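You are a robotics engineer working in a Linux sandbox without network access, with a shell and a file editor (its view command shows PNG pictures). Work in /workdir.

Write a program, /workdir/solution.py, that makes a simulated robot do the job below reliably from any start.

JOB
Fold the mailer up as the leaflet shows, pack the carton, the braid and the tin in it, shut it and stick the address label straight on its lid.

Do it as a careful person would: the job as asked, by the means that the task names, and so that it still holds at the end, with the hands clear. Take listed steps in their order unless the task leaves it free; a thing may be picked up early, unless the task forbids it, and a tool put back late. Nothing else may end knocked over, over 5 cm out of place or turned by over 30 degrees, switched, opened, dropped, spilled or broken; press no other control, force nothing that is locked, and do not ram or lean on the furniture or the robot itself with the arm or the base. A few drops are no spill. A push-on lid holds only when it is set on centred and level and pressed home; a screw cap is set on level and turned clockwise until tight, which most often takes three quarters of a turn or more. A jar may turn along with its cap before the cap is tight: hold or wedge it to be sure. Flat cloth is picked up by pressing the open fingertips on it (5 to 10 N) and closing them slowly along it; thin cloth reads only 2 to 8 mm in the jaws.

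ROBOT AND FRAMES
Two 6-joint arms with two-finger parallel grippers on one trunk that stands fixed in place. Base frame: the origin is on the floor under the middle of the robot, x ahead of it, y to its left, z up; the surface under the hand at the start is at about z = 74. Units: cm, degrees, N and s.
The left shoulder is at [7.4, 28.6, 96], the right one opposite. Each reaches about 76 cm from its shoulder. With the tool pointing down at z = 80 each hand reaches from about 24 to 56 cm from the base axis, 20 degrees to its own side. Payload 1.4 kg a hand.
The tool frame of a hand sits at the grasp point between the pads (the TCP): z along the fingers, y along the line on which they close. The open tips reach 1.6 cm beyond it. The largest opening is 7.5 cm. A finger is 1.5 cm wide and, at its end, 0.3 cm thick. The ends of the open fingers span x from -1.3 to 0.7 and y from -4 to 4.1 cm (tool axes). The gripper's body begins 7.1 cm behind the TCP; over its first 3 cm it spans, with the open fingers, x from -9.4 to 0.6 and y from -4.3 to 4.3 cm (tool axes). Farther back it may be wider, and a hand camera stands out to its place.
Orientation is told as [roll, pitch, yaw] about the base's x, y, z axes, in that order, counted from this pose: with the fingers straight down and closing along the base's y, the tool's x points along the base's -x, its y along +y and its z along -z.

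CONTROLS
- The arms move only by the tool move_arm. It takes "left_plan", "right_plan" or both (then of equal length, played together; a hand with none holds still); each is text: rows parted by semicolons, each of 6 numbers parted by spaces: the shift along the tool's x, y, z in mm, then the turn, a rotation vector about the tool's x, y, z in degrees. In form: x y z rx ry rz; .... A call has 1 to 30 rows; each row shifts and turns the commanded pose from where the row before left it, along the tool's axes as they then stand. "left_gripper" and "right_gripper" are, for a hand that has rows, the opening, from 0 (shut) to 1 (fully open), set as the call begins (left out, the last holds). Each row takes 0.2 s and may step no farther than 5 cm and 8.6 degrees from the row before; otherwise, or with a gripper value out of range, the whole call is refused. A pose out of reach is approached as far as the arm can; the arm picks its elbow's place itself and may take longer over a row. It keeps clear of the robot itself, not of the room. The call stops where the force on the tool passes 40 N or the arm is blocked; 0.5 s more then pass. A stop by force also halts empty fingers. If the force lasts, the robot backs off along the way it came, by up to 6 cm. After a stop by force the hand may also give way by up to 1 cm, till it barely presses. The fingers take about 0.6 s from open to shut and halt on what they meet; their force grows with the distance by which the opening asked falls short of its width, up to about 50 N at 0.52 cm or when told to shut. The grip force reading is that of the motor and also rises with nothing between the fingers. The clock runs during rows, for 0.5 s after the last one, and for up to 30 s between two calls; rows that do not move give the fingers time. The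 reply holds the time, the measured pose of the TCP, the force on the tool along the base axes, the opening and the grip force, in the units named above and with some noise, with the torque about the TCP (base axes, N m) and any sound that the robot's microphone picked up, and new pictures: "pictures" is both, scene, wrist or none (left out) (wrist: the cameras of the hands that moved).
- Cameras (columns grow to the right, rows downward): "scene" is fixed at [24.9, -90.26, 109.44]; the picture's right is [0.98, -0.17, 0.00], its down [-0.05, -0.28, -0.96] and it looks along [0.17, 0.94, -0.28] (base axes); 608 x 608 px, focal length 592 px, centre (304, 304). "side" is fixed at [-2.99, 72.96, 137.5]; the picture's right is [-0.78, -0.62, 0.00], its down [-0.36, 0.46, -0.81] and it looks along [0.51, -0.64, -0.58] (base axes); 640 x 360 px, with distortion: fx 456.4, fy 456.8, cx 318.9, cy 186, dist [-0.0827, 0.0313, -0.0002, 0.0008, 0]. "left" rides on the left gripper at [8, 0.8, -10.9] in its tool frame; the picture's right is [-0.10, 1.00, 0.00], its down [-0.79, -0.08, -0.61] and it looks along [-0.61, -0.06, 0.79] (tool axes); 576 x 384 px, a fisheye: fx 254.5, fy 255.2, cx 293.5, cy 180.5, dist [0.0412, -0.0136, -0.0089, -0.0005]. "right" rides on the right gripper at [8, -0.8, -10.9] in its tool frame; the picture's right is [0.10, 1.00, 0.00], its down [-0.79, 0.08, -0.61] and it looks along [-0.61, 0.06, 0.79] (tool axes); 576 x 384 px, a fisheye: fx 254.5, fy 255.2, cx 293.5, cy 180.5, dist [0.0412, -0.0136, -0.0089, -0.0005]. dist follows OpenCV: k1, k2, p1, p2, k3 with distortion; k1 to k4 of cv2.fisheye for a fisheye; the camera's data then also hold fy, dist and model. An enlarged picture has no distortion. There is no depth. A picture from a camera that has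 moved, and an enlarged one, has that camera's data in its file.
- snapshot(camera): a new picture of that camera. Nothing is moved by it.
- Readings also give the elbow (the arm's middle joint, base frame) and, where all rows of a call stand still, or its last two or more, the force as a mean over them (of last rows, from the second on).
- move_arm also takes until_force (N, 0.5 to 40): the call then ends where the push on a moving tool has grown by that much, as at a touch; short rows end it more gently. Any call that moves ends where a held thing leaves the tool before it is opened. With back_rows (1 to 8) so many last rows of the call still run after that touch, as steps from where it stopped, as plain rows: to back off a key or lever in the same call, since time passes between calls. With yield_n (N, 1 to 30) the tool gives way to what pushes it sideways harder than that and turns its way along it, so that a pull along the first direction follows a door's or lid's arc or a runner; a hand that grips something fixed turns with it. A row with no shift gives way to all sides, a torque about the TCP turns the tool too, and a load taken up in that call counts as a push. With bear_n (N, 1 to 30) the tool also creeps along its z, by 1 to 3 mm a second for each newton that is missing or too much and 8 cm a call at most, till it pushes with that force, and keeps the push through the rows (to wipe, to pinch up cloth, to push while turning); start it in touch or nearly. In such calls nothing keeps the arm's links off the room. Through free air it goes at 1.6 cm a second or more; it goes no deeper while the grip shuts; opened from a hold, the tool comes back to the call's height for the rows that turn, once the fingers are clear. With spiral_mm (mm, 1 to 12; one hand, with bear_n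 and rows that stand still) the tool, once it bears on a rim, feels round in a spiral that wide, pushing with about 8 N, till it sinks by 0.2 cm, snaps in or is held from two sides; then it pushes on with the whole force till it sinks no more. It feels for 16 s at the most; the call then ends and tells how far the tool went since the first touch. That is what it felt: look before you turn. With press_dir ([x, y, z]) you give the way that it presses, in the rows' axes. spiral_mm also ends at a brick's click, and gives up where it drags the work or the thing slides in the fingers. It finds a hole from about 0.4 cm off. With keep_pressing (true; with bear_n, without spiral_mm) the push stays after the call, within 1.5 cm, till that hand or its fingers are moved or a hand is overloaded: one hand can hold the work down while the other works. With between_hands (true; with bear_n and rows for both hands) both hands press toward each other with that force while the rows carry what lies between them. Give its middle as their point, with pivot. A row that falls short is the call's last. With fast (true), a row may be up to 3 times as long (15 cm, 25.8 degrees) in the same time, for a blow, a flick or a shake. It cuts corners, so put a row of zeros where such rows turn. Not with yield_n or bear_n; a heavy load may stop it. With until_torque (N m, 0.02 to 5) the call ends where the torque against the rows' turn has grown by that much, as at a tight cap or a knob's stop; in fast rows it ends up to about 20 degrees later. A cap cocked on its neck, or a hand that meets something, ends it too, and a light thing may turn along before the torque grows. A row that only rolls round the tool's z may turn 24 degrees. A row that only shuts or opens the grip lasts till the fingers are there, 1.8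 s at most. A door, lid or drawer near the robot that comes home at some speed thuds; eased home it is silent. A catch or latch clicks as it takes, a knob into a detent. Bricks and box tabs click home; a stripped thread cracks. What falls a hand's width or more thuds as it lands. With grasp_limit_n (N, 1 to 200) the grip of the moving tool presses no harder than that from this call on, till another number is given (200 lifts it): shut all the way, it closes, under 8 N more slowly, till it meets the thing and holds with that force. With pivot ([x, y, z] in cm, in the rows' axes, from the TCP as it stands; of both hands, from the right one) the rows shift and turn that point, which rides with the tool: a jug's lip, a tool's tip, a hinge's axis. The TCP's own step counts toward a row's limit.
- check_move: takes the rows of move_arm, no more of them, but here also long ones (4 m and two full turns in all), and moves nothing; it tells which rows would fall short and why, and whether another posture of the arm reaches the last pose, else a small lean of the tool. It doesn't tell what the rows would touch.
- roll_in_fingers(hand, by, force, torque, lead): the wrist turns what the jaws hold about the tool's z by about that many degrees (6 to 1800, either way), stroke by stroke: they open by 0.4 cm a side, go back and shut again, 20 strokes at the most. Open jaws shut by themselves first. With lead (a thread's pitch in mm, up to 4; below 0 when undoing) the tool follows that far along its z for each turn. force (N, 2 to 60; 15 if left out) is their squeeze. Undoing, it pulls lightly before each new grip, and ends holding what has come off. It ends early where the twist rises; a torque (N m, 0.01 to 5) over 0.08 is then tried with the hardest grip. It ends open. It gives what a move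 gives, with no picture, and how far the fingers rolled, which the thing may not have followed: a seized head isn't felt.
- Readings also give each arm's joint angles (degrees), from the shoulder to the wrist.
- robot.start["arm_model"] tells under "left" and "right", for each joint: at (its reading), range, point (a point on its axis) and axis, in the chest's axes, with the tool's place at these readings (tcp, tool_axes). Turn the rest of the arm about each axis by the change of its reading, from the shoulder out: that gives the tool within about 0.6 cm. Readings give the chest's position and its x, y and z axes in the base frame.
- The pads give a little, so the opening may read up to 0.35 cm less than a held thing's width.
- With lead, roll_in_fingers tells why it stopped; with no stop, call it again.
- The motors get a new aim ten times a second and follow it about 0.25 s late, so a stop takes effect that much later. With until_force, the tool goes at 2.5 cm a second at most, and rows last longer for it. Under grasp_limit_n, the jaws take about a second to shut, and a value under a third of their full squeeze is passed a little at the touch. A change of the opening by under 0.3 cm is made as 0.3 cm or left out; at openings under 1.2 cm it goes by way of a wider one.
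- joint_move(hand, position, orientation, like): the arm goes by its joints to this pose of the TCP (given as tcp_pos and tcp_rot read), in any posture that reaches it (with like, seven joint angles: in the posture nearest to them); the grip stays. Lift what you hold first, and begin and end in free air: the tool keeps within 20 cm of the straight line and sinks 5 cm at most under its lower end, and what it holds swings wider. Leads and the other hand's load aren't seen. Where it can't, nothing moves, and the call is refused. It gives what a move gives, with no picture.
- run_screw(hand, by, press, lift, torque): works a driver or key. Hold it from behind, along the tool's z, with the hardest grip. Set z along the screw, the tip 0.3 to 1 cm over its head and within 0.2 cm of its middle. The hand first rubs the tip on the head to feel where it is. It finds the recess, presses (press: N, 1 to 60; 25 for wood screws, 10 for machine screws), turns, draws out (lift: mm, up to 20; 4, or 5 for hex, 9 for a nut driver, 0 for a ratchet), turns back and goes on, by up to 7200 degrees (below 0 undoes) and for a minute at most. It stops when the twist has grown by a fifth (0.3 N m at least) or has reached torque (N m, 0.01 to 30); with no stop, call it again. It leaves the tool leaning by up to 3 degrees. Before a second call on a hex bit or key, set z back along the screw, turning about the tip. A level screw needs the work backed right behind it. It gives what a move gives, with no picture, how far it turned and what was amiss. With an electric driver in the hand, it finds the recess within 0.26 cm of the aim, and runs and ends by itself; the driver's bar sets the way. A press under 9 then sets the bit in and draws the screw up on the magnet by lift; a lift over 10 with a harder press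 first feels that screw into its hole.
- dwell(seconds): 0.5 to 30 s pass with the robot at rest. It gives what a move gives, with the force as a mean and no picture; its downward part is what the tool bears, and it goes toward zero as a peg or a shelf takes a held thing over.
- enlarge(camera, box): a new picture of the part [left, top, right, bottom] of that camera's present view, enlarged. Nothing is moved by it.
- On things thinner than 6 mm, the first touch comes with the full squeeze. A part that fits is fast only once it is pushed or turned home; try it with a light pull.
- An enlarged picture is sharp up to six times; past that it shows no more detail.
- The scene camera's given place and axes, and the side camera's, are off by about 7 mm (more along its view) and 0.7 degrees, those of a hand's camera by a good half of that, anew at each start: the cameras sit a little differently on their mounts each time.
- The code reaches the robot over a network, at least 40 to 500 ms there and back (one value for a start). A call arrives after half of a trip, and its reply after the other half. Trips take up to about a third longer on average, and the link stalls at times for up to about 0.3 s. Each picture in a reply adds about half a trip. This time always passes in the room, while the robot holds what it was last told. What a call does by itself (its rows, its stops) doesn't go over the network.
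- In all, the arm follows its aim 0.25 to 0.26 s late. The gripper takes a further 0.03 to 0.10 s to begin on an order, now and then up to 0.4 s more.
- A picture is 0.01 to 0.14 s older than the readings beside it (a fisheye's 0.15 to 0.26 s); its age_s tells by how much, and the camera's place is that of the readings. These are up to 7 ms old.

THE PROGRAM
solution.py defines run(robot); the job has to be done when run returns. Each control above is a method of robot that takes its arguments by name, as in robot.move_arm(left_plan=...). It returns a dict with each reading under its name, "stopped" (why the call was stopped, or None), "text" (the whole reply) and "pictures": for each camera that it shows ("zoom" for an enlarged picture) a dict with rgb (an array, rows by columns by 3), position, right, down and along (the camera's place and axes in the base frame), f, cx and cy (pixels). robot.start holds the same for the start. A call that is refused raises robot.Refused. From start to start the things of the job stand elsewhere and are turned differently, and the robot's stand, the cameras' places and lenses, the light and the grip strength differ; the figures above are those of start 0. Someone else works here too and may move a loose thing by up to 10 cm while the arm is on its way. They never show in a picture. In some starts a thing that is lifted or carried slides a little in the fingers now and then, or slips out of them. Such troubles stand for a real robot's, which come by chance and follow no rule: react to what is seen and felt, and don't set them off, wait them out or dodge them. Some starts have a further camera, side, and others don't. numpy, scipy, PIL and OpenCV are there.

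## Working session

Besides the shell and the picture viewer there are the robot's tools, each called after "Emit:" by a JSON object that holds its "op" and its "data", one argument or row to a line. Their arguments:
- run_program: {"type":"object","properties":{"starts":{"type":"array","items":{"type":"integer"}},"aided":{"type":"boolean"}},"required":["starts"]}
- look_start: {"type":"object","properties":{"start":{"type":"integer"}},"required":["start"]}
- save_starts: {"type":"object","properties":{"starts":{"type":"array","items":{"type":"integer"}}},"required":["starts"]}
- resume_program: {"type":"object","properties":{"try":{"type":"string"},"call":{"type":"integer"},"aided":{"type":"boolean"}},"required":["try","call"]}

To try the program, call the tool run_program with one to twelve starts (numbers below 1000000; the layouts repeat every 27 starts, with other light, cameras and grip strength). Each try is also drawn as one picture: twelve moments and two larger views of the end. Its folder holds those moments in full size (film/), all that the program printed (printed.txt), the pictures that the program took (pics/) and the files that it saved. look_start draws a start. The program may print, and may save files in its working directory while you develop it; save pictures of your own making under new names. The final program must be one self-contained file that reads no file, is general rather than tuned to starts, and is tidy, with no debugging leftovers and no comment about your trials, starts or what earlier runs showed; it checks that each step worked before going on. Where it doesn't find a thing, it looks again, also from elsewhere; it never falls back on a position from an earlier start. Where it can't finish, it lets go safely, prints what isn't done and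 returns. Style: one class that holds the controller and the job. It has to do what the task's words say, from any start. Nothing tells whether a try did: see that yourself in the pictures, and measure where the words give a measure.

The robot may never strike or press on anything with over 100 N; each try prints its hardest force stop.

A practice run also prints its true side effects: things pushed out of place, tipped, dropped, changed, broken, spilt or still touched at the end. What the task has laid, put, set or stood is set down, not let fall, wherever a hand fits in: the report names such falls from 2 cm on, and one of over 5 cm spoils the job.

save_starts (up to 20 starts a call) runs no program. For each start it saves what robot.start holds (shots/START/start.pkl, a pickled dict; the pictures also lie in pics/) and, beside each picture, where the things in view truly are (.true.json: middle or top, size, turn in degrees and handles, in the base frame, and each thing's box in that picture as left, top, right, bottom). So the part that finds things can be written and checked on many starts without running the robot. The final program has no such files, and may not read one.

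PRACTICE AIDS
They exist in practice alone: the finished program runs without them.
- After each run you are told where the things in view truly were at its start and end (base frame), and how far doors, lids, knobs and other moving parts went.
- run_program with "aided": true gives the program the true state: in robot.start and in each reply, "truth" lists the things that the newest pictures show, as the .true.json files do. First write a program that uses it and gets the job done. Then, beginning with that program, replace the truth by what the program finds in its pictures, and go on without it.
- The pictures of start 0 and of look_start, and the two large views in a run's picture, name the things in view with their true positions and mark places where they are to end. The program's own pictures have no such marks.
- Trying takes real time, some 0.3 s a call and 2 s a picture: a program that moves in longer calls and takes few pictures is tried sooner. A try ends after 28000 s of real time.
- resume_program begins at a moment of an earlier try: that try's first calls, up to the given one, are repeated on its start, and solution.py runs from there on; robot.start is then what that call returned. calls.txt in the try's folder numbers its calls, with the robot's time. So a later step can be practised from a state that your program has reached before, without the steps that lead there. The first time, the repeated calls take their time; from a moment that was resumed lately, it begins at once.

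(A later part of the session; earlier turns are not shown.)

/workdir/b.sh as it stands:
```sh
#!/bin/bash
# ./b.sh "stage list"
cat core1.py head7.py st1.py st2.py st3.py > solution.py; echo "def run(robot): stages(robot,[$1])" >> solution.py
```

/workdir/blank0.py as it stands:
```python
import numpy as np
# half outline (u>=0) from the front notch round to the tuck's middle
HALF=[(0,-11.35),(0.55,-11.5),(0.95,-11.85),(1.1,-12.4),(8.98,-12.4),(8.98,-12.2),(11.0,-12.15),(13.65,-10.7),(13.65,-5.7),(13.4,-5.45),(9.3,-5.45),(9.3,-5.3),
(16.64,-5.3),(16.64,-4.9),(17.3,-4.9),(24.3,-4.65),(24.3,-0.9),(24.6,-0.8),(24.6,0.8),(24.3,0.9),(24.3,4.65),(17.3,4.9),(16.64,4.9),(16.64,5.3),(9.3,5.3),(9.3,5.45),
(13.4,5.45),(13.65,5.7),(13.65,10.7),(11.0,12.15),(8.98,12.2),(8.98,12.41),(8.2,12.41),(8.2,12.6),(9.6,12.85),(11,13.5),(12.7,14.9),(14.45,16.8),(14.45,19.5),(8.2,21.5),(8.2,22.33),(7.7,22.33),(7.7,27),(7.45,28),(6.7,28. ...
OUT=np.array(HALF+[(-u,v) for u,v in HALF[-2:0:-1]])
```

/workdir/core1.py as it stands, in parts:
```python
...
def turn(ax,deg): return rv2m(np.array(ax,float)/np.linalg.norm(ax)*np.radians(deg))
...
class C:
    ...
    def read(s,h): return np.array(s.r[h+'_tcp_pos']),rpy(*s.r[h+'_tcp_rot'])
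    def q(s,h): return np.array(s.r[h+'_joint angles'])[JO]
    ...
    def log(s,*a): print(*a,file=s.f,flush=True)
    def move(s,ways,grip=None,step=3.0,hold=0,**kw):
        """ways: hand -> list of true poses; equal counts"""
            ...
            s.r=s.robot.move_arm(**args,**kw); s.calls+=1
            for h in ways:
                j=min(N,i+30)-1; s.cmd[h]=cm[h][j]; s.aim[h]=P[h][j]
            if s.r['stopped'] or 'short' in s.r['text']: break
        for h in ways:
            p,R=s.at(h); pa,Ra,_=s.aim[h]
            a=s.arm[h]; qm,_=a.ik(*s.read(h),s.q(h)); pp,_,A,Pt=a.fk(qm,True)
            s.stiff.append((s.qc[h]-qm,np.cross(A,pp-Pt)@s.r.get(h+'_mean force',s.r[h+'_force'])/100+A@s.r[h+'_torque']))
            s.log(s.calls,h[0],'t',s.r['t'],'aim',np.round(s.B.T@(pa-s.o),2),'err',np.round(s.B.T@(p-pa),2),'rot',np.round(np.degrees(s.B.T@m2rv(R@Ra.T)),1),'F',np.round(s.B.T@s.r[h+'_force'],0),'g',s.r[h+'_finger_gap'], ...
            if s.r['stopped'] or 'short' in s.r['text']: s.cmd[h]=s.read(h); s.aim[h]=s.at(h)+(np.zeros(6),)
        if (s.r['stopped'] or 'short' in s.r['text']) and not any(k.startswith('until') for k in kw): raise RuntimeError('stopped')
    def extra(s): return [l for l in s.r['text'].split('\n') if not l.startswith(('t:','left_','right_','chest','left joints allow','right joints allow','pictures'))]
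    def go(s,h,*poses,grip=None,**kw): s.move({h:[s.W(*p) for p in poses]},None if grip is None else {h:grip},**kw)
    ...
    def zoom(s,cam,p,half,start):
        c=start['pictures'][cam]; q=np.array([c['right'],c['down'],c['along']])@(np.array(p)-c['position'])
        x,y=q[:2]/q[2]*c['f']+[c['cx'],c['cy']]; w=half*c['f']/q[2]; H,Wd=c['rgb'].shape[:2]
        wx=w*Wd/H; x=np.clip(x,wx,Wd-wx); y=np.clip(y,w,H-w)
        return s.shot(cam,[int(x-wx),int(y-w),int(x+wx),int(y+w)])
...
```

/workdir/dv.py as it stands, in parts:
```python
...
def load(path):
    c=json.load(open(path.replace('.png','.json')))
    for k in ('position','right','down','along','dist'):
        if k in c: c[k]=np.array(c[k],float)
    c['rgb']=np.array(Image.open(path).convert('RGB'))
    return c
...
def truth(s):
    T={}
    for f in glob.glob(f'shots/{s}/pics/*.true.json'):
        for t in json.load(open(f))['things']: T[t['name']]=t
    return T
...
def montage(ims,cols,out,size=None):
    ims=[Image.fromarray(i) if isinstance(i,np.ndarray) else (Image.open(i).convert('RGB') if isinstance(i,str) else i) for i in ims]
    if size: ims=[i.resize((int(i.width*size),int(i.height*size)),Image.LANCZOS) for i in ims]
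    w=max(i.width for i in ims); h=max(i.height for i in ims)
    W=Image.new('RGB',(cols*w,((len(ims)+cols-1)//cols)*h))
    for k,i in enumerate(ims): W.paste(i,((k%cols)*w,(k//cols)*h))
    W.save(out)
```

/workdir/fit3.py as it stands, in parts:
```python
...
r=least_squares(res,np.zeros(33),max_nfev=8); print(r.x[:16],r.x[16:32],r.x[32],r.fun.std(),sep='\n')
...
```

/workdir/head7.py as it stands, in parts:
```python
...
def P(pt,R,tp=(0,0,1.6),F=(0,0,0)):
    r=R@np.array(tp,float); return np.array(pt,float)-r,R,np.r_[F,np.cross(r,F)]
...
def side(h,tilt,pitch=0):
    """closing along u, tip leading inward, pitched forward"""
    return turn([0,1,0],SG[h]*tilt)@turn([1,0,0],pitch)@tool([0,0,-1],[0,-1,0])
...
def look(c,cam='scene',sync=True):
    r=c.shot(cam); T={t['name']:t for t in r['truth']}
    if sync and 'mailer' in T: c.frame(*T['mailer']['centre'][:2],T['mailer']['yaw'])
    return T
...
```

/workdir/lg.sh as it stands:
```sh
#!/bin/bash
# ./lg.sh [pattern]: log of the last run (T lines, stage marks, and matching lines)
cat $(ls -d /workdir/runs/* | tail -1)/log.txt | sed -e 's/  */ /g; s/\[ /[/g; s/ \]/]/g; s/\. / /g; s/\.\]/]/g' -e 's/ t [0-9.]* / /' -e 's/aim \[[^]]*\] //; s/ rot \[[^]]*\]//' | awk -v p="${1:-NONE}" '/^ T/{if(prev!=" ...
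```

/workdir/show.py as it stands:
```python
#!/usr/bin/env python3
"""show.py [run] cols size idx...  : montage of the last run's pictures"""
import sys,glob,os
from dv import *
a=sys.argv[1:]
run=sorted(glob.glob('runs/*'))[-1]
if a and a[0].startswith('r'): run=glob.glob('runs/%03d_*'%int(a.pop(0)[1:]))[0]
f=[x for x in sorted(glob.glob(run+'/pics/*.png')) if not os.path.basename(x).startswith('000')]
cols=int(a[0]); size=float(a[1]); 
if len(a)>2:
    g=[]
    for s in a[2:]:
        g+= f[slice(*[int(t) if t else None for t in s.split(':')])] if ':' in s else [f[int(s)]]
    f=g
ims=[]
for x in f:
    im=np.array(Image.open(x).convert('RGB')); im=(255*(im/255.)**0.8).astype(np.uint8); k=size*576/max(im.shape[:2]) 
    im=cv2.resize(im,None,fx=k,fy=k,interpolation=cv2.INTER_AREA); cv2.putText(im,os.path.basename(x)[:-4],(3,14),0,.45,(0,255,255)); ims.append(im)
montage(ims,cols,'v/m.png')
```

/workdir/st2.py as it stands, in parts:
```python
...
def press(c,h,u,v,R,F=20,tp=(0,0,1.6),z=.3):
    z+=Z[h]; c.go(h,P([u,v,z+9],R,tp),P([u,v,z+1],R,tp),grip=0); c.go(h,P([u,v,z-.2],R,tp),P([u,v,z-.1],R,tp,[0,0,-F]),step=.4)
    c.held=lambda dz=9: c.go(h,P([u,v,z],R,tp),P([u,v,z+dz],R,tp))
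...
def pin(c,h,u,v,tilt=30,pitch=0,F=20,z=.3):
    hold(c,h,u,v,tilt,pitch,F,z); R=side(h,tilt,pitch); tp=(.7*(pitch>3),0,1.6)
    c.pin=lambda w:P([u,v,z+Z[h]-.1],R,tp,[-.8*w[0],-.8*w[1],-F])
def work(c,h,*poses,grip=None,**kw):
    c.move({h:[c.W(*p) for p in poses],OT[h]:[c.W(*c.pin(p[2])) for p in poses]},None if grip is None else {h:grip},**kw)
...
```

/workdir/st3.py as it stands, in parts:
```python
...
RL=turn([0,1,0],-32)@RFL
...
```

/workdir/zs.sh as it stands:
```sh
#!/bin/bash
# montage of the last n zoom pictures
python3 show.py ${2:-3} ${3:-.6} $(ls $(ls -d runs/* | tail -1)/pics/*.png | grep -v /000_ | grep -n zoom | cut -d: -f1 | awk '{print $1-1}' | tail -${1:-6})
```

```bash
cd /workdir && ./lg.sh 'sound|click'; ./zs.sh 4 2 .8
```

```text
== sroll9 from call 147
149 r err [0.29 0.02 -0.52] F [2 2 -3] g 0.0 
 T bw=13.1 fw=89.5 lbe=90.1 lfe=86.9 rfe=92.6 riw=30.4 row=25.1 rwt=10.8 [[38.4, 3.2, 74.1], -88.0, 0]
152 r err [0.22 -0.15 0.15] F [1 1 1] g 5.28 
 T fw=89.5 lbe=90.1 lfe=86.9 rbe=89.0 rfe=92.6 riw=22.8 row=77.6 rwt=6.5 [[38.4, 3.2, 74.1], -88.0, 0]
154 r err [0.55 -0.31 0.07] F [5 -5 2] g 5.28 
 T fw=89.5 lbe=90.1 lfe=86.9 rbe=90.0 rfe=92.6 riw=32.9 row=90.4 rwt=14.4 [[38.4, 3.2, 74.1], -88.0, 0]
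 T fw=89.5 lbe=90.1 lfe=86.9 rbe=90.0 rfe=92.6 riw=32.9 row=90.4 rwt=14.4 [[38.4, 3.2, 74.1], -88.0, 0]
157 r err [0.26 -0.27 0.33] F [3 -2 2] g 5.28 
 T fw=89.5 lbe=90.1 lfe=86.9 rbe=90.0 rfe=92.6 riw=34.0 row=90.4 rwt=57.9 [[38.4, 3.2, 74.1], -88.0, 0]
159 r err [-0.12 -0.02 0.37] F [3 -4 3] g 5.3 
 T bw=13.1 fw=89.5 lfe=86.9 rbe=90.0 rfe=92.5 riw=35.1 row=89.9 rwt=98.7 [[38.4, 3.2, 74.1], -88.0, 0]
 T bw=13.1 fw=89.5 lfe=86.9 rbe=90.0 rfe=92.5 riw=35.1 row=89.9 rwt=98.7 [[38.4, 3.2, 74.1], -88.0, 0]
162 r err [-0.09 0.05 0.02] F [0 -3 0] g 2.6 
 T fw=89.5 lbe=90.1 lfe=86.9 rbe=90.0 rfe=91.9 riw=58.8 row=90.0 rwt=98.8 [[38.4, 3.2, 74.1], -88.0, 0]
164 r err [-0.22 0.03 0.16] F [2 -2 2] g 1.16 
 T fw=89.5 lbe=90.1 lfe=86.9 rbe=90.0 rfe=89.5 riw=108.3 row=90.0 rwt=69.2 [[38.4, 3.2, 74.2], -88.0, 0]
 T fw=89.5 lbe=90.1 lfe=86.9 rbe=90.0 rfe=89.5 riw=109.3 row=89.9 rwt=69.3 [[38.4, 3.2, 74.1], -88.0, 0]
168 r err [0.13 -0.08 -0.15] F [-0 -0 -2] g 3.0 
 T fw=89.3 lbe=90.1 lfe=86.9 rbe=89.5 rfe=89.5 riw=99.6 row=89.7 rwt=79.7 [[38.4, 3.1, 74.1], -88.0, 0]
 T fw=89.3 lbe=90.1 lfe=86.9 rbe=89.5 rfe=89.5 riw=99.6 row=89.7 rwt=79.8 [[38.4, 3.1, 74.1], -88.0, 0]
== end at call 171
real 64.83157992362976
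```

View /workdir/v/m.png

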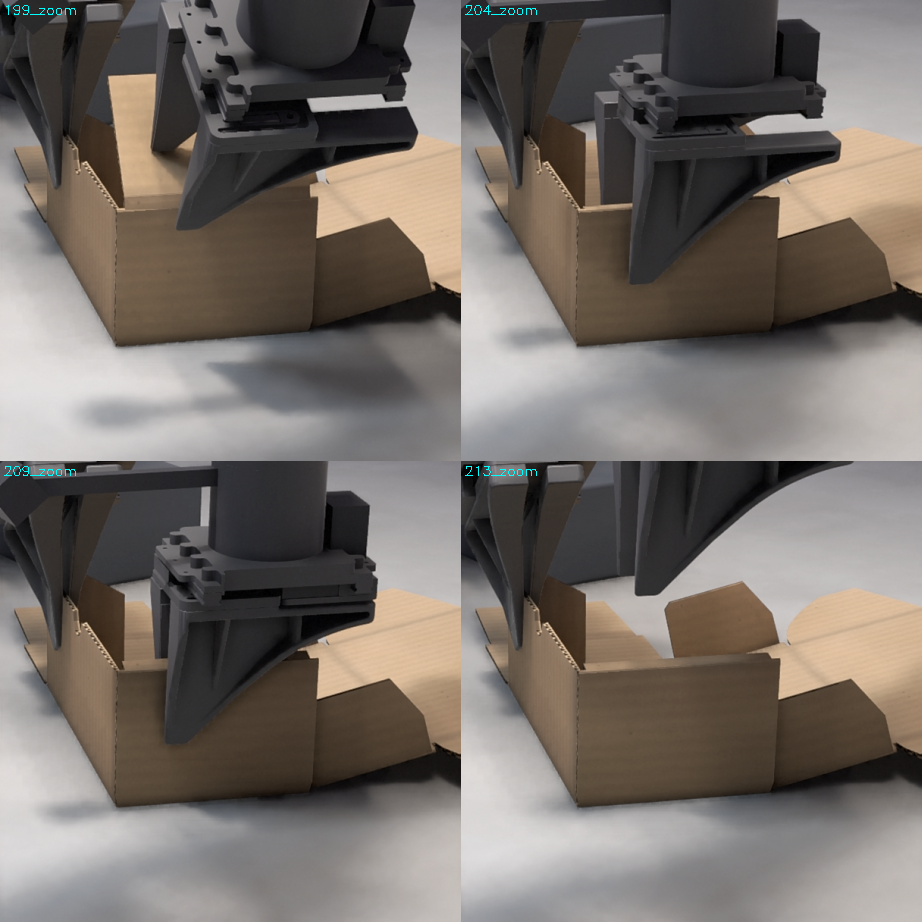

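```bash
cd /workdir && cut -c1-220 runs/041_start7/log.txt | grep -v "^   T" | tail -8; tail -12 runs/041_start7/calls.txt | cut -c1-200
```

```text
157 r t 294.4 aim [ 7.67 -2.    8.4 ] err [ 0.26 -0.27  0.33] rot [0.1 0.5 0.5] F [ 3. -2.  2.] g 5.28 
159 r t 295.9 aim [ 7.25 -2.    4.9 ] err [-0.12 -0.02  0.37] rot [0.2 1.1 0.6] F [ 3. -4.  3.] g 5.3 
162 r t 297.6 aim [ 8.2 -2.   4.9] err [-0.09  0.05  0.02] rot [ 0.7  0.8 -0.2] F [ 0. -3.  0.] g 2.6 
164 r t 300.1 aim [ 9.  -2.   4.9] err [-0.22  0.03  0.16] rot [ 0.4  1.3 -0.1] F [ 2. -2.  2.] g 1.16 
167 r t 301.9 aim [ 9.  -2.   4.9] err [-0.02 -0.02  0.1 ] rot [ 0.4  0.7 -0. ] F [-1.  1. -0.] g 3.0 
168 r t 303.0 aim [ 9.  -2.  13.6] err [ 0.13 -0.08 -0.15] rot [-0.2  0.3 -0. ] F [-0. -0. -2.] g 3.0 
== end at call 171
real 64.83157992362976
160 295.9 s snapshot
161 296.0 s enlarge
162 297.6 s move_arm
163 297.7 s snapshot
164 300.1 s move_arm
165 300.1 s snapshot
166 300.2 s enlarge
167 301.9 s move_arm
168 303.0 s move_arm
169 303.1 s snapshot
170 303.2 s enlarge
171 304.2 s dwell
```

```bash
cd /workdir && cat >> st3.py <<'E'
def toppress(c):
    h='right'; R=side(h,25)
    c.go(h,P([8.8,0,11],R),P([8.8,0,8.3],R),grip=0); c.go(h,P([8.8,0,7.5],R),P([8.8,0,7.5],R,F=[0,0,-14]),step=.4,hold=2); look(c,h,0)
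    c.log('== keys',[k for k in c.r if not k.startswith(('left_','right_'))]); c.go(h,P([8.8,0,8],R),P([12,0,14],R)); look(c,h,0)
    h='left'; c.go(h,P([-5,-5.15,4.4],RL,(0,0,.9))); c.go(h,P([-5,-5.15,4.4],RL,(0,0,.9)),grip=.5,hold=3)
    c.go(h,P([-9,-5.15,13],RL,(0,0,.9))); look(c,'right'); zoom(c,'scene',(0,0,5),14); c.go(h,P([-12,-2,16],side(h,10)))
def bhome(c):
    T=look(c,'left'); pin(c,'right',1,1,12,38,F=22); h='left'; g=-1; a0=T['mailer back wall']['now']; S=4.3; d=2.8
    def pose(a,F=0):
        Q=turn([1,0,0],a); q=Q@[0,S,d]; return P([g*9,5.15+q[1],.15+q[2]],side(h,0,8+34*min(1,(a-a0)/50)),(0,0,0),Q@[0,0,F])
    p=pose(a0)
    c.go(h,(p[0]-p[1][:,2]*7,)+p[1:],grip=.4); c.go(h,p); c.go(h,p,grip=0,hold=5,grasp_limit_n=25)
    for A,F in (((a0+5,30,45),7),((60,72),7),((82,90),7),((90,),14)):
        work(c,h,*[pose(a,F) for a in A],step=1,hold=1); look(c,h,0)
    zoom(c,'scene',(0,0,5),14)
    work(c,h,pose(90)); c.go(h,pose(90),grip=.4,hold=4,grasp_limit_n=200); p=c.aim[h]
    c.move({h:[(p[0]-p[1][:,2]*9,p[1],np.zeros(6))]}); look(c,h,0); zoom(c,'scene',(0,0,5),14)
E
./b.sh "drag,fears,bears,froot,sbite,fw3,bw3,fhold,sroll9,toppress,bhome"
```

```text
(no output)
```

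Emit:
{"op": "resume_program", "data": {
  "try": "041_start7",
  "call": 171,
  "aided": true
}}

```text
start 7: the program crashed; ended at 325 s after 15 calls; force stops 0; side effects: parcel is still touched; picture: runs/042_start7/film.png
truly, at the start (base frame, cm): mailer middle [33.7, 1.6, 74.1], turned -82.0 degrees; carton middle [42.6, -32.0, 75.2], turned 92.0 degrees; mailer inside top [34.1, 1.6, 74.3], turned -82.0 degrees; braid middle [34.4, -31.8, 75.2], turned 85.0 degrees; tin middle [26.1, -31.6, 75.2], turned 97.0 degrees; address label middle [36.9, 37.2, 81.5], turned -68.0 degrees; mailer front wall middle [25.0, 0.4, 74.1], turned to -0.0 degrees (shut 90.0, open 0.0); mailer left front ear middle [23.7, 11.6, 74.1], turned to -0.0 degrees (shut 90.0, open 0.0); mailer left outer wall middle [32.0, 14.5, 74.1], turned to -0.0 degrees (shut 90.0, open 0.0); mailer left wall top middle [31.5, 18.4, 74.1], turned to 0.0 degrees (shut 90.0, open 0.0); mailer right front ear middle [26.6, -10.7, 74.1], turned to -0.0 degrees (shut 90.0, open 0.0); mailer right wall top middle [36.0, -15.3, 74.1], turned to 0.0 degrees (shut 90.0, open 0.0); mailer right inner wall middle [36.5, -19.1, 74.1], turned to 0.0 degrees (shut 90.0, open 0.0); mailer back wall middle [42.5, 2.7, 74.1], turned to -0.0 degrees (shut 90.0, open 0.0); mailer right outer wall middle [35.4, -11.3, 74.1], turned to -0.0 degrees (shut 90.0, open 0.0); mailer left back ear middle [40.8, 13.9, 74.1], turned to 0.0 degrees (shut 90.0, open 0.0)
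truly, at the end (base frame, cm): mailer middle [38.0, 3.1, 74.1], turned -89.0 degrees; carton middle [42.6, -32.0, 75.2], turned 92.0 degrees; mailer inside top [38.4, 3.2, 74.3], turned -89.0 degrees; braid middle [34.4, -31.8, 75.2], turned 85.0 degrees; tin middle [26.1, -31.6, 75.2], turned 97.0 degrees; address label middle [36.9, 37.2, 81.5], turned -68.0 degrees; mailer front wall middle [32.8, 3.0, 77.8], turned to 89.1 degrees (shut 90.0, open 0.0); mailer right inner wall middle [38.2, -5.5, 78.0], turned to 99.1 degrees (shut 90.0, open 0.0); mailer right outer wall middle [38.2, -6.2, 77.8], turned to 89.7 degrees (shut 90.0, open 0.0); mailer right front ear middle [35.3, -5.9, 77.7], turned to 89.5 degrees (shut 90.0, open 0.0); mailer back wall middle [46.7, 3.3, 75.0], turned to 13.1 degrees (shut 90.0, open 0.0); mailer right wall top middle [38.2, -5.9, 81.5], turned to 80.3 degrees (shut 90.0, open 0.0); mailer right back ear middle [46.2, -5.7, 77.2], turned to 89.9 degrees (shut 90.0, open 0.0); mailer left front ear middle [34.9, 12.2, 77.7], turned to 86.9 degrees (shut 90.0, open 0.0); mailer left back ear middle [45.9, 12.3, 77.2], turned to 90.1 degrees (shut 90.0, open 0.0); mailer left outer wall middle [37.8, 16.1, 74.2], turned to 0.0 degrees (shut 90.0, open 0.0)
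truly, parts that move: mailer front wall turns from 90 (shut) to 0 (open) degrees: -0 at the start, -0 to 89.7 on the way, 89.1 at the end; mailer left front ear turns from 90 (shut) to 0 (open) degrees: -0 at the start, -0 to 86.9 on the way, 86.9 at the end; mailer left outer wall turns from 90 (shut) to 0 (open) degrees: -0 at the start, -0 to 0.1 on the way, 0 at the end; mailer left wall top turns from 90 (shut) to 0 (open) degrees: 0 at the start, 0 to 0 on the way, 0 at the end; mailer right front ear turns from 90 (shut) to 0 (open) degrees: -0 at the start, -0 to 92.6 on the way, 89.5 at the end; mailer right wall top turns from 90 (shut) to 0 (open) degrees: 0 at the start, -1 to 98.8 on the way, 80.3 at the end; mailer right inner wall turns from 90 (shut) to 0 (open) degrees: 0 at the start, 0 to 109.3 on the way, 99.1 at the end; mailer back wall turns from 90 (shut) to 0 (open) degrees: -0 at the start, -0 to 13.1 on the way, 13.1 at the end
Traceback (most recent call last):
  File "solution.py", line 504, in run
    def run(robot): stages(robot,[drag,fears,bears,froot,sbite,fw3,bw3,fhold,sroll9,toppress,bhome])
                    ~~~~~~^^^^^^^^^^^^^^^^^^^^^^^^^^^^^^^^^^^^^^^^^^^^^^^^^^^^^^^^^^^^^^^^^^^^^^^^^^
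  File "solution.py", line 139, in stages
    try: f(c)
         ~^^^
  File "solution.py", line 494, in bhome
    T=look(c,'left'); pin(c,'right',1,1,12,38,F=22); h='left'; g=-1; a0=T['mailer back wall']['now']; S=4.3; d=2.8
                                                                        ~^^^^^^^^^^^^^^^^^^^^
KeyError: 'mailer back wall'
```

```bash
cd /workdir && ./lg.sh 'soun|click|hear'; ./zs.sh 4 2 .8
```

```text
== toppress from call 171
173 r err [0.26 -0.14 -0.29] F [3 -1 20] g 0.0 hear
 T fw=89.4 lbe=90.1 lfe=86.9 rbe=89.9 rfe=90.1 riw=99.1 row=90.4 rwt=80.2 [[38.4, 3.1, 74.1], -88.0, 0]
== keys ['stopped', 'text', 't', "right joints allow a turn about the tool's z of", 'chest position', 'chest axes', 'heard', 'truth', 'pictures']
175 r err [0.07 0.09 -0.14] F [-0 1 -2] g 0.0 
 T fw=89.5 lbe=90.1 lfe=86.9 rbe=89.9 rfe=89.5 riw=99.1 row=89.7 rwt=80.2 [[38.4, 3.1, 74.2], -88.0, 0]
179 l err [-0.12 -0.19 -0.13] F [2 -0 -2] g 3.72 
 T fw=89.1 lfe=86.9 rbe=89.9 rfe=89.5 riw=99.1 row=89.7 rwt=80.2 [[38.2, 3.1, 75.3], -89.0, 13]
 T fw=89.1 lfe=86.9 rbe=89.9 rfe=89.5 riw=99.1 row=89.7 rwt=80.2 [[38.2, 3.1, 75.3], -89.0, 13]
== bhome from call 183
 T fw=89.1 lfe=86.9 rbe=89.9 rfe=89.5 riw=99.1 row=89.7 rwt=80.2 [[38.2, 3.1, 75.3], -89.0, 13]
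```

View /workdir/v/m.png

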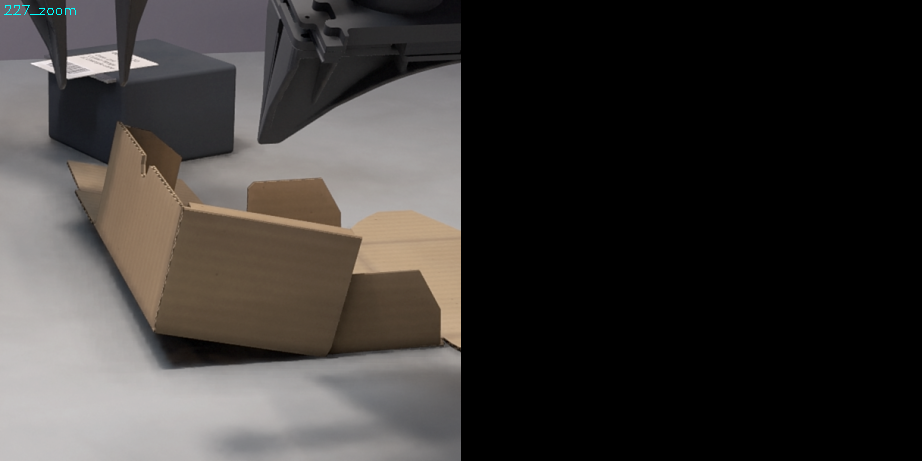

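```bash
cd /workdir && python3 - <<'E'
s=open('core1.py').read()
s=s.replace("*[l[:4]+l[50:130] for l in s.extra() if not l.startswith('stops so')])","*[l[:90] if l.startswith('heard') else l[:4]+l[50:130] for l in s.extra() if not l.startswith('stops so')])")
open('core1.py','w').write(s)
s=open('st3.py').read()
s=s.replace("T=look(c,'left'); pin(c,'right',1,1,12,38,F=22); h='left'; g=-1; a0=T['mailer back wall']['now'];","pin(c,'right',1,1,12,38,F=22); T=look(c,'left'); h='left'; g=-1; a0=13;")
open('st3.py','w').write(s)
E
./b.sh "drag,fears,bears,froot,sbite,fw3,bw3,fhold,sroll9,toppress,bhome"
```

```text
(no output)
```

Emit:
{"op": "resume_program", "data": {
  "try": "041_start7",
  "call": 171,
  "aided": true
}}

```text
start 7: the program ran to its end; ended at 344 s after 33 calls; force stops 0; side effects: parcel is still touched; picture: runs/043_start7/film.png
truly, at the start (base frame, cm): mailer middle [33.7, 1.6, 74.1], turned -82.0 degrees; carton middle [42.6, -32.0, 75.2], turned 92.0 degrees; mailer inside top [34.1, 1.6, 74.3], turned -82.0 degrees; braid middle [34.4, -31.8, 75.2], turned 85.0 degrees; tin middle [26.1, -31.6, 75.2], turned 97.0 degrees; address label middle [36.9, 37.2, 81.5], turned -68.0 degrees; mailer front wall middle [25.0, 0.4, 74.1], turned to -0.0 degrees (shut 90.0, open 0.0); mailer left front ear middle [23.7, 11.6, 74.1], turned to -0.0 degrees (shut 90.0, open 0.0); mailer left outer wall middle [32.0, 14.5, 74.1], turned to -0.0 degrees (shut 90.0, open 0.0); mailer left wall top middle [31.5, 18.4, 74.1], turned to 0.0 degrees (shut 90.0, open 0.0); mailer right front ear middle [26.6, -10.7, 74.1], turned to -0.0 degrees (shut 90.0, open 0.0); mailer right wall top middle [36.0, -15.3, 74.1], turned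 to 0.0 degrees (shut 90.0, open 0.0); mailer right inner wall middle [36.5, -19.1, 74.1], turned to 0.0 degrees (shut 90.0, open 0.0); mailer back wall middle [42.5, 2.7, 74.1], turned to -0.0 degrees (shut 90.0, open 0.0); mailer right outer wall middle [35.4, -11.3, 74.1], turned to -0.0 degrees (shut 90.0, open 0.0); mailer left back ear middle [40.8, 13.9, 74.1], turned to 0.0 degrees (shut 90.0, open 0.0)
truly, at the end (base frame, cm): mailer middle [37.2, 3.3, 74.1], turned -83.0 degrees; carton middle [42.6, -32.0, 75.2], turned 92.0 degrees; braid middle [34.4, -31.8, 75.2], turned 85.0 degrees; tin middle [26.1, -31.6, 75.2], turned 97.0 degrees; address label middle [36.9, 37.2, 81.5], turned -68.0 degrees; mailer front wall middle [32.1, 2.6, 77.8], turned to 88.9 degrees (shut 90.0, open 0.0); mailer right inner wall middle [38.3, -5.3, 78.0], turned to 99.1 degrees (shut 90.0, open 0.0); mailer left front ear middle [33.2, 12.0, 77.7], turned to 86.9 degrees (shut 90.0, open 0.0); mailer right outer wall middle [38.4, -6.0, 77.8], turned to 89.7 degrees (shut 90.0, open 0.0); mailer back wall middle [45.7, 4.3, 75.6], turned to 24.1 degrees (shut 90.0, open 0.0); mailer right front ear middle [35.4, -6.0, 77.7], turned to 89.5 degrees (shut 90.0, open 0.0); mailer right wall top middle [38.3, -5.7, 81.5], turned to 80.3 degrees (shut 90.0, open 0.0); mailer right back ear middle [45.7, -4.7, 77.7], turned to 89.9 degrees (shut 90.0, open 0.0); mailer left outer wall middle [35.6, 16.2, 74.2], turned to 0.0 degrees (shut 90.0, open 0.0); mailer left back ear middle [43.5, 13.2, 77.7], turned to 88.3 degrees (shut 90.0, open 0.0); mailer left wall top middle [35.1, 20.1, 74.2], turned to 0.0 degrees (shut 90.0, open 0.0)
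truly, parts that move: mailer front wall turns from 90 (shut) to 0 (open) degrees: -0 at the start, -0 to 89.7 on the way, 88.9 at the end; mailer left front ear turns from 90 (shut) to 0 (open) degrees: -0 at the start, -0 to 86.9 on the way, 86.9 at the end; mailer left outer wall turns from 90 (shut) to 0 (open) degrees: -0 at the start, -0 to 0.1 on the way, 0 at the end; mailer left wall top turns from 90 (shut) to 0 (open) degrees: 0 at the start, 0 to 0 on the way, 0 at the end; mailer right front ear turns from 90 (shut) to 0 (open) degrees: -0 at the start, -0 to 90.1 on the way, 89.5 at the end; mailer right wall top turns from 90 (shut) to 0 (open) degrees: 0 at the start, 0 to 80.3 on the way, 80.3 at the end; mailer right inner wall turns from 90 (shut) to 0 (open) degrees: 0 at the start, 0 to 99.4 on the way, 99.1 at the end; mailer back wall turns from 90 (shut) to 0 (open) degrees: -0 at the start, -0 to 51.3 on the way, 24.1 at the end
```

```bash
cd /workdir && ./lg.sh 'soun|click|hear'; ./zs.sh 2 2 .8
```

```text
== toppress from call 171
173 r err [0.26 -0.13 -0.28] F [1 2 20] g 0.0 heard: click
 T fw=89.4 lbe=90.1 lfe=86.9 rbe=89.9 rfe=90.1 riw=99.1 row=90.4 rwt=80.2 [[38.4, 3.1, 74.1], -88.0, 0]
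== keys ['stopped', 'text', 't', "right joints allow a turn about the tool's z of", 'chest position', 'chest axes', 'heard', 'truth', 'pictures']
175 r err [0.11 0.06 -0.11] F [-0 2 -2] g 0.0 
 T bw=13.1 fw=89.5 lbe=90.1 lfe=86.9 rbe=89.9 riw=99.1 row=89.7 rwt=80.2 [[38.4, 3.1, 74.1], -88.0, 0]
179 l err [-0.13 -0.14 -0.12] F [0 1 -2] g 3.72 
 T fw=89.1 lfe=86.9 rbe=89.9 rfe=89.5 riw=99.1 row=89.7 rwt=80.2 [[38.2, 3.1, 75.3], -89.0, 13]
 T fw=89.1 lfe=86.9 rbe=89.9 rfe=89.5 riw=99.1 row=89.7 rwt=80.2 [[38.2, 3.1, 75.3], -89.0, 13]
== bhome from call 183
185 r err [1.02 -0.68 -1.15] F [3 -4 34] g 0.0 
 T bw=13.1 fw=89.1 lbe=90.1 lfe=86.9 rbe=89.9 rfe=89.5 riw=99.1 row=89.7 rwt=80.2 [[38.0, 3.1, 74.1], -89.0, 0]
190 r err [1.09 -0.33 -1.03] F [2 -8 28] g 0.0 
 T bw=38.4 fw=89.0 lbe=89.6 rbe=89.9 rfe=89.5 riw=99.1 row=89.7 rwt=80.3 [[38.0, 3.2, 74.1], -88.0, 0]
192 r err [0.92 -0.46 -0.93] F [1 -10 29] g 0.0 
 T bw=51.2 fw=89.0 lbe=89.0 lfe=86.9 rbe=89.9 rfe=89.5 riw=99.1 row=89.7 [[37.6, 3.3, 74.1], -86.0, 0]
194 r err [0.76 -0.51 -0.9] F [3 -12 32] g 0.0 
 T bw=51.3 fw=89.0 lbe=88.4 lfe=86.9 rbe=89.9 rfe=89.5 riw=99.1 row=89.7 [[37.4, 3.3, 74.1], -84.0, 0]
196 r err [0.69 -0.15 -0.57] F [1 -14 28] g 0.0 
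 T bw=51.2 fw=88.9 lbe=88.0 lfe=86.9 rbe=89.9 rfe=89.5 riw=99.1 row=89.7 [[37.2, 3.3, 74.1], -83.0, 0]
 T bw=51.2 fw=88.9 lbe=88.0 lfe=86.9 rbe=89.9 rfe=89.5 riw=99.1 row=89.7 [[37.2, 3.3, 74.1], -83.0, 0]
201 l err [0.05 -0.03 -0.16] F [3 2 -1] g 2.94 
 T bw=24.1 fw=88.9 lbe=88.3 lfe=86.9 rbe=89.9 rfe=89.5 riw=99.1 row=89.7 rwt=80.3 [[37.2, 3.3, 74.1], -83.0, 0]
 T bw=24.1 fw=88.9 lbe=88.3 lfe=86.9 rbe=89.9 rfe=89.5 riw=99.1 row=89.7 rwt=80.3 [[37.2, 3.3, 74.1], -83.0, 0]
== end at call 204
real 81.26057291030884
```

View /workdir/v/m.png

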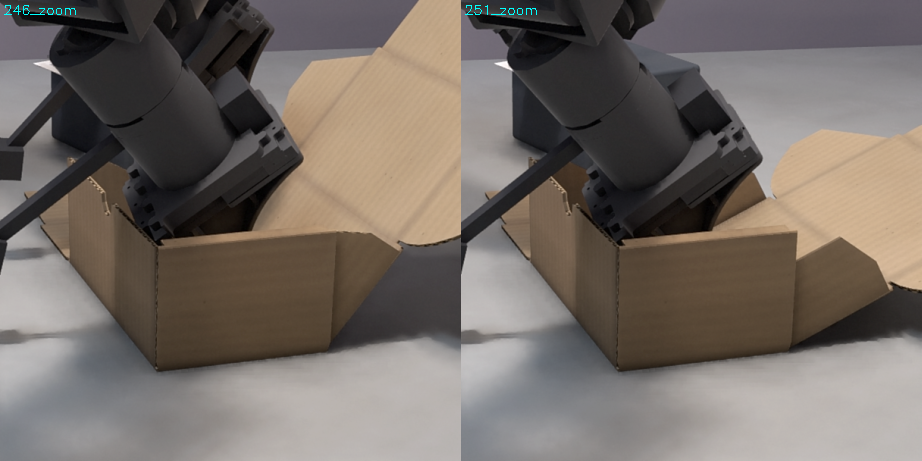

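```bash
cd /workdir
cat fit0.py; cat fit3.py; python3 - <<'E'
import pickle,numpy as np
np.set_printoptions(precision=2,suppress=True,linewidth=150)
x=pickle.load(open('cal7.pkl','rb')); print(x[:16],x[16:32],x[32:],sep='\n')
s=pickle.load(open('shots/7/start.pkl','rb')); print(s['arm_model']['right']); print({k:(v if k!='rgb' else v.shape) for k,v in s['pictures']['right'].items()}); print([k for k in s])
E
```

```text
from dv import *
from blank0 import *
from scipy.spatial.transform import Rotation as Rot
from scipy import ndimage as ndi
def cardness(rgb):
    f=rgb.astype(np.float32); return (f[...,0]-f[...,2])/(f.sum(-1)+60)
def samples(out,step=0.5):
    P=[];N=[];I=[]
    for i in range(len(out)):
        a,b=out[i],out[(i+1)%len(out)]; L=np.linalg.norm(b-a)
        if L<0.9: continue
        mid=(a+b)/2
        if abs(abs(mid[1])-5.38)<0.2 and abs(mid[0])<14 and abs(a[1]-b[1])<.3 and abs(mid[0])<12.5: continue
        n=max(1,int(L/step)); t=(b-a)/L
        for k in range(n):
            p=a+(b-a)*(k+.5)/n
            if abs(abs(p[1])-5.38)<0.2 and abs(p[0])<14: continue
            P.append(p); N.append([t[1],-t[0]]); I.append((i,(k+.5)/n))
    return np.array(P),np.array(N),np.array(I)
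def moved(c,x):
    d=dict(c); R=Rot.from_rotvec(x[3:6]).as_matrix()
    d['position']=c['position']+x[:3]
    for k in ('right','down','along'): d[k]=R@c[k]
    return d
def measure(c,card,lum,P,N,L,thr):
    p=project(c,P); n=project(c,P+0.05*N)-p
    T=np.c_[-N[:,1],N[:,0],N[:,2]]; t=project(c,P+0.05*T)-p; t/=np.linalg.norm(t,axis=1)[:,None]
    nn=np.c_[t[:,1],-t[:,0]]; nn*=np.sign((nn*n).sum(1))[:,None]
    s=np.arange(-L-4,L+4.01,0.5)
    X=(p[:,None,:]+s[None,:,None]*nn[:,None,:]).astype(np.float32)
    v=cv2.remap(card,X[...,0],X[...,1],cv2.INTER_LINEAR,borderValue=np.nan); l=cv2.remap(lum,X[...,0],X[...,1],cv2.INTER_LINEAR)
    v=np.nan_to_num(v,nan=-1); bad=v<-.9
    k=np.r_[np.ones(5),0,-np.ones(5)]/5
    g=ndi.correlate1d(v,k,axis=1); g[ndi.maximum_filter1d(bad,13,axis=1)]=0
    g[:,:8]=0; g[:,-8:]=0
    j=np.argmax(g*(1-0.3*(s/(L+1))**2),1); r=np.arange(len(p)); j=np.clip(j,1,len(s)-9)
    a,b,cc=g[r,j-1],g[r,j],g[r,j+1]; off=np.clip(0.5*(a-cc)/(a-2*b+cc-1e-9),-1,1)
    ok=(b>thr)&(l[r,j+8]>0.55*l[r,j-8])
    return p+(s[j]+0.5*off)[:,None]*nn,nn,ok
def fit(c,P,N,prior=(1,0.06)):
    card=cv2.GaussianBlur(cardness(c['rgb']),(0,0),0.7); lum=c['rgb'].astype(np.float32).mean(-1)
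    x=np.zeros(6); W=np.r_[[1/prior[0]]*3,[1/prior[1]]*3]
    for L in (30,30,20,12,8,4,3,3):
        q,nn,ok=measure(moved(c,x),card,lum,P,N,L,0.06)
        if ok.sum()<10: return x,q,nn,ok,99
        for it in range(4):
            f=lambda x:((project(moved(c,x),P[ok])-q[ok])*nn[ok]).sum(1)
            r=f(x); J=np.array([(f(x+1e-5*e)-r)/1e-5 for e in np.eye(6)]).T
            sg=max(0.5,L/6); w=1/(1+(r/sg)**2)/sg**2
            x=x-np.linalg.solve((J.T*w)@J+np.diag(W**2),(J.T*w)@r+W**2*x)
    return x,q,nn,ok,np.median(np.abs(f(x)))
def world(P2,centre,yaw,z):
    a=np.radians(yaw); return np.c_[centre[0]+P2[:,0]*np.cos(a)-P2[:,1]*np.sin(a),centre[1]+P2[:,0]*np.sin(a)+P2[:,1]*np.cos(a),P2[:,0]*0+z]
if __name__=='__main__':
    st,recs=pickle.load(open('runs/006_start7/recs.pkl','rb'))
    P2,N2,I=samples(OUT); P=world(P2,(33.7,1.6),-82,74.3); N=world(N2,(0,0),-82,0)
    ims=[]; acc=None; res=[]
    for h,m,r in recs:
        c=r['pictures'][h]
        x,q,nn,ok,e=fit(c,P,N); res.append((x,ok.sum(),e))
        print(h,np.round(x[:3],2),np.round(np.degrees(x[3:]),1),ok.sum(),round(e,2))
        im=rect(moved(c,x),(33.7,1.6),-82,74.3,(-27,27),(-15,31),25).astype(np.float32)
        ims.append(im.astype(np.uint8)[::2,::2] if 0 else im.astype(np.uint8))
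    med=np.zeros_like(ims[0])
    for y in range(0,med.shape[0],50):
        S=np.array([i[y:y+50] for i in ims]).astype(np.float32); w=(S.mean(-1)>70)[...,None]
        med[y:y+50]=(S*w).sum(0)/(w.sum(0)+1e-3)
    cv2.polylines(med,[np.round(np.c_[(OUT[:,0]+27)*25,(31-OUT[:,1])*25]*16).astype(np.int32)],True,(0,255,0),1,cv2.LINE_AA,4)
    Image.fromarray(med).save('v/m.png')
import pickle,sys,numpy as np
from core1 import *
from scipy.optimize import least_squares
np.set_printoptions(precision=2,suppress=True,linewidth=200)
am,D=pickle.load(open('runs/006_start7/D.pkl','rb'))
arms={h:Arm(am[h],np.array([0,0,96.])) for h in D}
def res(x):
    out=[]
    Rw=turn([0,0,1],x[32])
    for i,h in enumerate(D):
        a=arms[h]; a.cal=x[16*i:16*i+16]
        for d,cp,q,pq,p,R,F,M in D[h]:
            q,_=a.ik(p,R,q); pt,Rt=a.true(q)
            c=pt+Rt@(R.T@(cp-p)+a.cal[6:9]); dR=Rt@rv2m(np.radians(a.cal[9:12]))@R.T
            cm=Rw@(cp+d[:3]-[33.7,1.6,74])+[33.7,1.6,74]
            out+=list((c-cm)/.08)+list(np.degrees(m2rv(dR@(Rw@rv2m(d[3:])).T))/.12)
        out+=list((a.cal-np.r_[np.zeros(12),.05,.13,.35,.35])/np.r_[[1.2]*6,[.3]*3,[.3]*3,.05,.08,.2,.2])
    return np.r_[out,x[32]/.3]
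r=least_squares(res,np.zeros(33),max_nfev=8); print(r.x[:16],r.x[16:32],r.x[32],r.fun.std(),sep='\n')
pickle.dump(r.x,open('cal7.pkl','wb'))
[ 0.06  0.14 -1.46  0.88  1.24  0.79  0.15  0.14  0.23 -0.46  0.12 -0.07  0.04  0.19  0.31  0.51]
[ 1.14 -0.42 -0.94 -0.7   2.23 -1.26 -0.42  0.27  0.15  0.09  0.1  -0.12  0.05  0.17  0.47  0.43]
[-0.01]
{'at': [25.16, 6.36, 0.0, 87.67, 85.79, 89.71, 24.95], 'range': [[-148.0, 173.0], [-88.0, 118.0], [0.0, 0.0], [2.0, 175.0], [-88.0, 88.0], [2.0, 178.0], [-118.0, 118.0]], 'point': [[6.0, -30.0, -4.09], [7.81, -29.15, 0.0], [7.81, -29.15, 0.0], [10.45, -27.9, 26.24], [32.96, -17.33, 30.5], [36.55, -15.65, 23.11], [32.98, -17.31, 19.57]], 'axis': [[0.0, 0.0, 1.0], [-0.4252, 0.9051, 0.0], [0.0, 0.0, 0.0], [-0.4252, 0.9051, 0.0], [-0.4252, 0.9051, 0.0], [-0.9051, -0.4252, -0.0031], [0.0007, 0.0059, -1.0]], 'slides': [False, False, False, False, False, False, False], 'tcp': [28.59, -17.24, 6.47], 'tool_axes': [[-1.0, -0.0037, -0.0007], [-0.0037, 1.0, 0.0059], [0.0007, 0.0059, -1.0]]}
{'position': array([ 20.6 , -18.17, 113.36]), 'right': array([-0.1 ,  0.99,  0.01]), 'down': array([0.79, 0.08, 0.61]), 'along': array([ 0.61,  0.07, -0.79]), 'f': 254.5, 'cx': 293.5, 'cy': 180.5, 'fy': 255.2, 'dist': array([ 0.04, -0.01, -0.01, -0.  ]), 'model': 'fisheye', 'age_s': 0.197, 'rgb': (384, 576, 3)}
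['stopped', 'text', 't', 'left_tcp_pos', 'left_tcp_rot', 'left_force', 'left_torque', 'left_finger_gap', 'left_grasp_force', 'left_joint angles', 'left_elbow', 'right_tcp_pos', 'right_tcp_rot', 'right_force', 'right_torque', 'right_finger_gap', 'right_grasp_force', 'right_joint angles', 'right_elbow', 'chest position', 'chest axes', 'pictures', 'arm_model']
```

```bash
cd /workdir && python3 - <<'E'
from dv import *
for s in range(27):
    T=truth(s); st=pickle.load(open(f'shots/{s}/start.pkl','rb')); f=lambda n:(T[n]['centre'][0],T[n]['centre'][1],T[n]['yaw']) if n in T else None
    print(s,'M',f('mailer'),T['mailer']['centre'][2],'tray',f('order tray'),'feed',f('label feeder'),'lab',f('address label'),'cam',np.round(st['pictures']['scene']['position']).tolist(),'side' in st['pictures'])
E
```

```text
0 M (38.9, 1.0, -22.0) 74.1 tray (43.5, -31.4, -45.0) feed None lab (40.3, 43.1, -97.0) cam [25.0, -90.0, 109.0] True
1 M (45.6, -3.5, -109.0) 74.1 tray None feed None lab (49.9, 39.5, -106.0) cam [-1.0, -87.0, 110.0] True
2 M (39.3, 2.9, -25.0) 74.1 tray (41.3, -27.5, -116.0) feed None lab (38.7, 43.0, -68.0) cam [72.0, -95.0, 108.0] True
3 M (37.0, 0.9, -111.0) 74.1 tray (36.7, -32.6, -85.0) feed (39.0, 44.2, -120.0) lab (35.5, 46.3, -120.0) cam [11.0, -120.0, 122.0] True
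4 M (48.9, 12.1, -124.0) 74.1 tray (54.0, -30.8, -100.0) feed None lab (43.3, 39.3, -79.0) cam [83.0, -83.0, 129.0] True
5 M (40.5, 5.3, -93.0) 74.1 tray None feed None lab (42.0, 38.3, -115.0) cam [55.0, -97.0, 113.0] True
6 M (37.8, 10.0, -97.0) 74.1 tray (44.8, -29.5, -89.0) feed None lab (45.1, 37.5, -62.0) cam [-4.0, 74.0, 126.0] True
7 M (33.7, 1.6, -82.0) 74.1 tray None feed None lab (36.9, 37.2, -68.0) cam [16.0, -87.0, 111.0] True
8 M (45.6, -2.4, -133.0) 74.1 tray (51.3, -43.2, -91.0) feed (48.1, 28.9, -69.0) lab (44.3, 27.4, -69.0) cam [39.0, -98.0, 127.0] True
9 M (42.6, -3.6, -108.0) 74.1 tray (40.2, -42.1, 91.0) feed (48.8, 30.0, -89.0) lab (44.7, 29.9, -89.0) cam [-0.0, -85.0, 118.0] True
10 M (45.7, 12.0, -77.0) 74.1 tray None feed None lab (49.6, 46.2, -121.0) cam [-17.0, 69.0, 116.0] True
11 M (42.0, -1.5, -145.0) 74.1 tray (44.2, -43.0, -93.0) feed (52.8, 31.0, -83.0) lab (48.8, 30.5, -83.0) cam [6.0, -92.0, 108.0] True
12 M (34.4, -2.3, -75.0) 74.1 tray None feed None lab (37.8, 32.8, -59.0) cam [1.0, -125.0, 121.0] True
13 M (42.8, 3.0, -132.0) 74.1 tray None feed (45.0, 33.7, -123.0) lab (41.6, 35.9, -123.0) cam [11.0, -87.0, 112.0] True
14 M (50.5, 2.5, -32.0) 74.1 tray (48.5, -34.0, -25.0) feed (58.5, 37.7, -85.0) lab (54.5, 37.3, -85.0) cam [41.0, -97.0, 120.0] True
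15 M (47.8, 5.3, -64.0) 74.1 tray (50.4, -29.3, 93.0) feed (54.2, 44.8, -76.0) lab (50.3, 43.8, -76.0) cam [52.0, -128.0, 124.0] True
16 M (43.4, -3.7, -81.0) 74.1 tray (51.9, -41.0, 95.0) feed (51.6, 30.5, -116.0) lab (48.0, 32.3, -116.0) cam [-39.0, -158.0, 120.0] True
17 M (40.7, -9.7, -37.0) 74.1 tray (51.9, -41.1, -126.0) feed (47.3, 31.4, -56.0) lab (43.9, 29.1, -56.0) cam [33.0, -93.0, 118.0] True
18 M (44.4, 11.9, -68.0) 74.1 tray (45.3, -24.1, -92.0) feed (44.7, 50.8, -99.0) lab (40.7, 51.5, -99.0) cam [-17.0, 72.0, 132.0] True
19 M (41.7, -7.8, -116.0) 74.1 tray None feed None lab (48.8, 35.8, -124.0) cam [30.0, -97.0, 132.0] True
20 M (46.2, 2.9, -68.0) 74.1 tray (48.0, -35.5, -94.0) feed None lab (50.5, 42.4, -123.0) cam [4.0, -87.0, 107.0] True
21 M (32.2, 7.2, -104.0) 74.1 tray None feed None lab (36.6, 43.3, -115.0) cam [7.0, -110.0, 132.0] True
22 M (42.3, -17.4, -111.0) 74.1 tray None feed None lab (44.3, 24.7, -58.0) cam [15.0, -99.0, 122.0] True
23 M (45.7, 10.2, -104.0) 74.1 tray (48.7, -25.2, -86.0) feed (56.2, 46.3, -80.0) lab (52.2, 45.6, -80.0) cam [19.0, -116.0, 112.0] True
24 M (42.9, 9.5, -86.0) 74.1 tray (43.9, -30.1, 106.0) feed (50.7, 39.6, -106.0) lab (46.8, 40.7, -106.0) cam [-9.0, -152.0, 132.0] True
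25 M (41.9, 16.8, -74.0) 74.1 tray None feed None lab (48.4, 45.2, -73.0) cam [36.0, -90.0, 115.0] True
26 M (34.0, -6.8, -52.0) 74.1 tray (38.7, -42.7, -97.0) feed None lab (38.8, 35.2, -108.0) cam [15.0, -95.0, 105.0] True
```

```bash
cd /workdir && python3 - <<'E'
from dv import *
ims=[]
for s in range(27):
    st=pickle.load(open(f'shots/{s}/start.pkl','rb'))
    im=st['pictures']['scene']['rgb']; im=cv2.resize(im,None,fx=250/im.shape[1],fy=250/im.shape[1],interpolation=cv2.INTER_AREA)[30:].copy(); cv2.putText(im,str(s),(3,14),0,.5,(255,255,0)); ims.append(im)
montage(ims,7,'v/m.png')
ims=[]
for s in range(27):
    st=pickle.load(open(f'shots/{s}/start.pkl','rb'))
    im=st['pictures']['right']['rgb']; im=cv2.resize(im,None,fx=250/im.shape[1],fy=250/im.shape[1],interpolation=cv2.INTER_AREA).copy(); cv2.putText(im,str(s),(3,14),0,.5,(255,255,0)); ims.append(im)
montage(ims,7,'v/m2.png')
E
```

```text
(no output)
```

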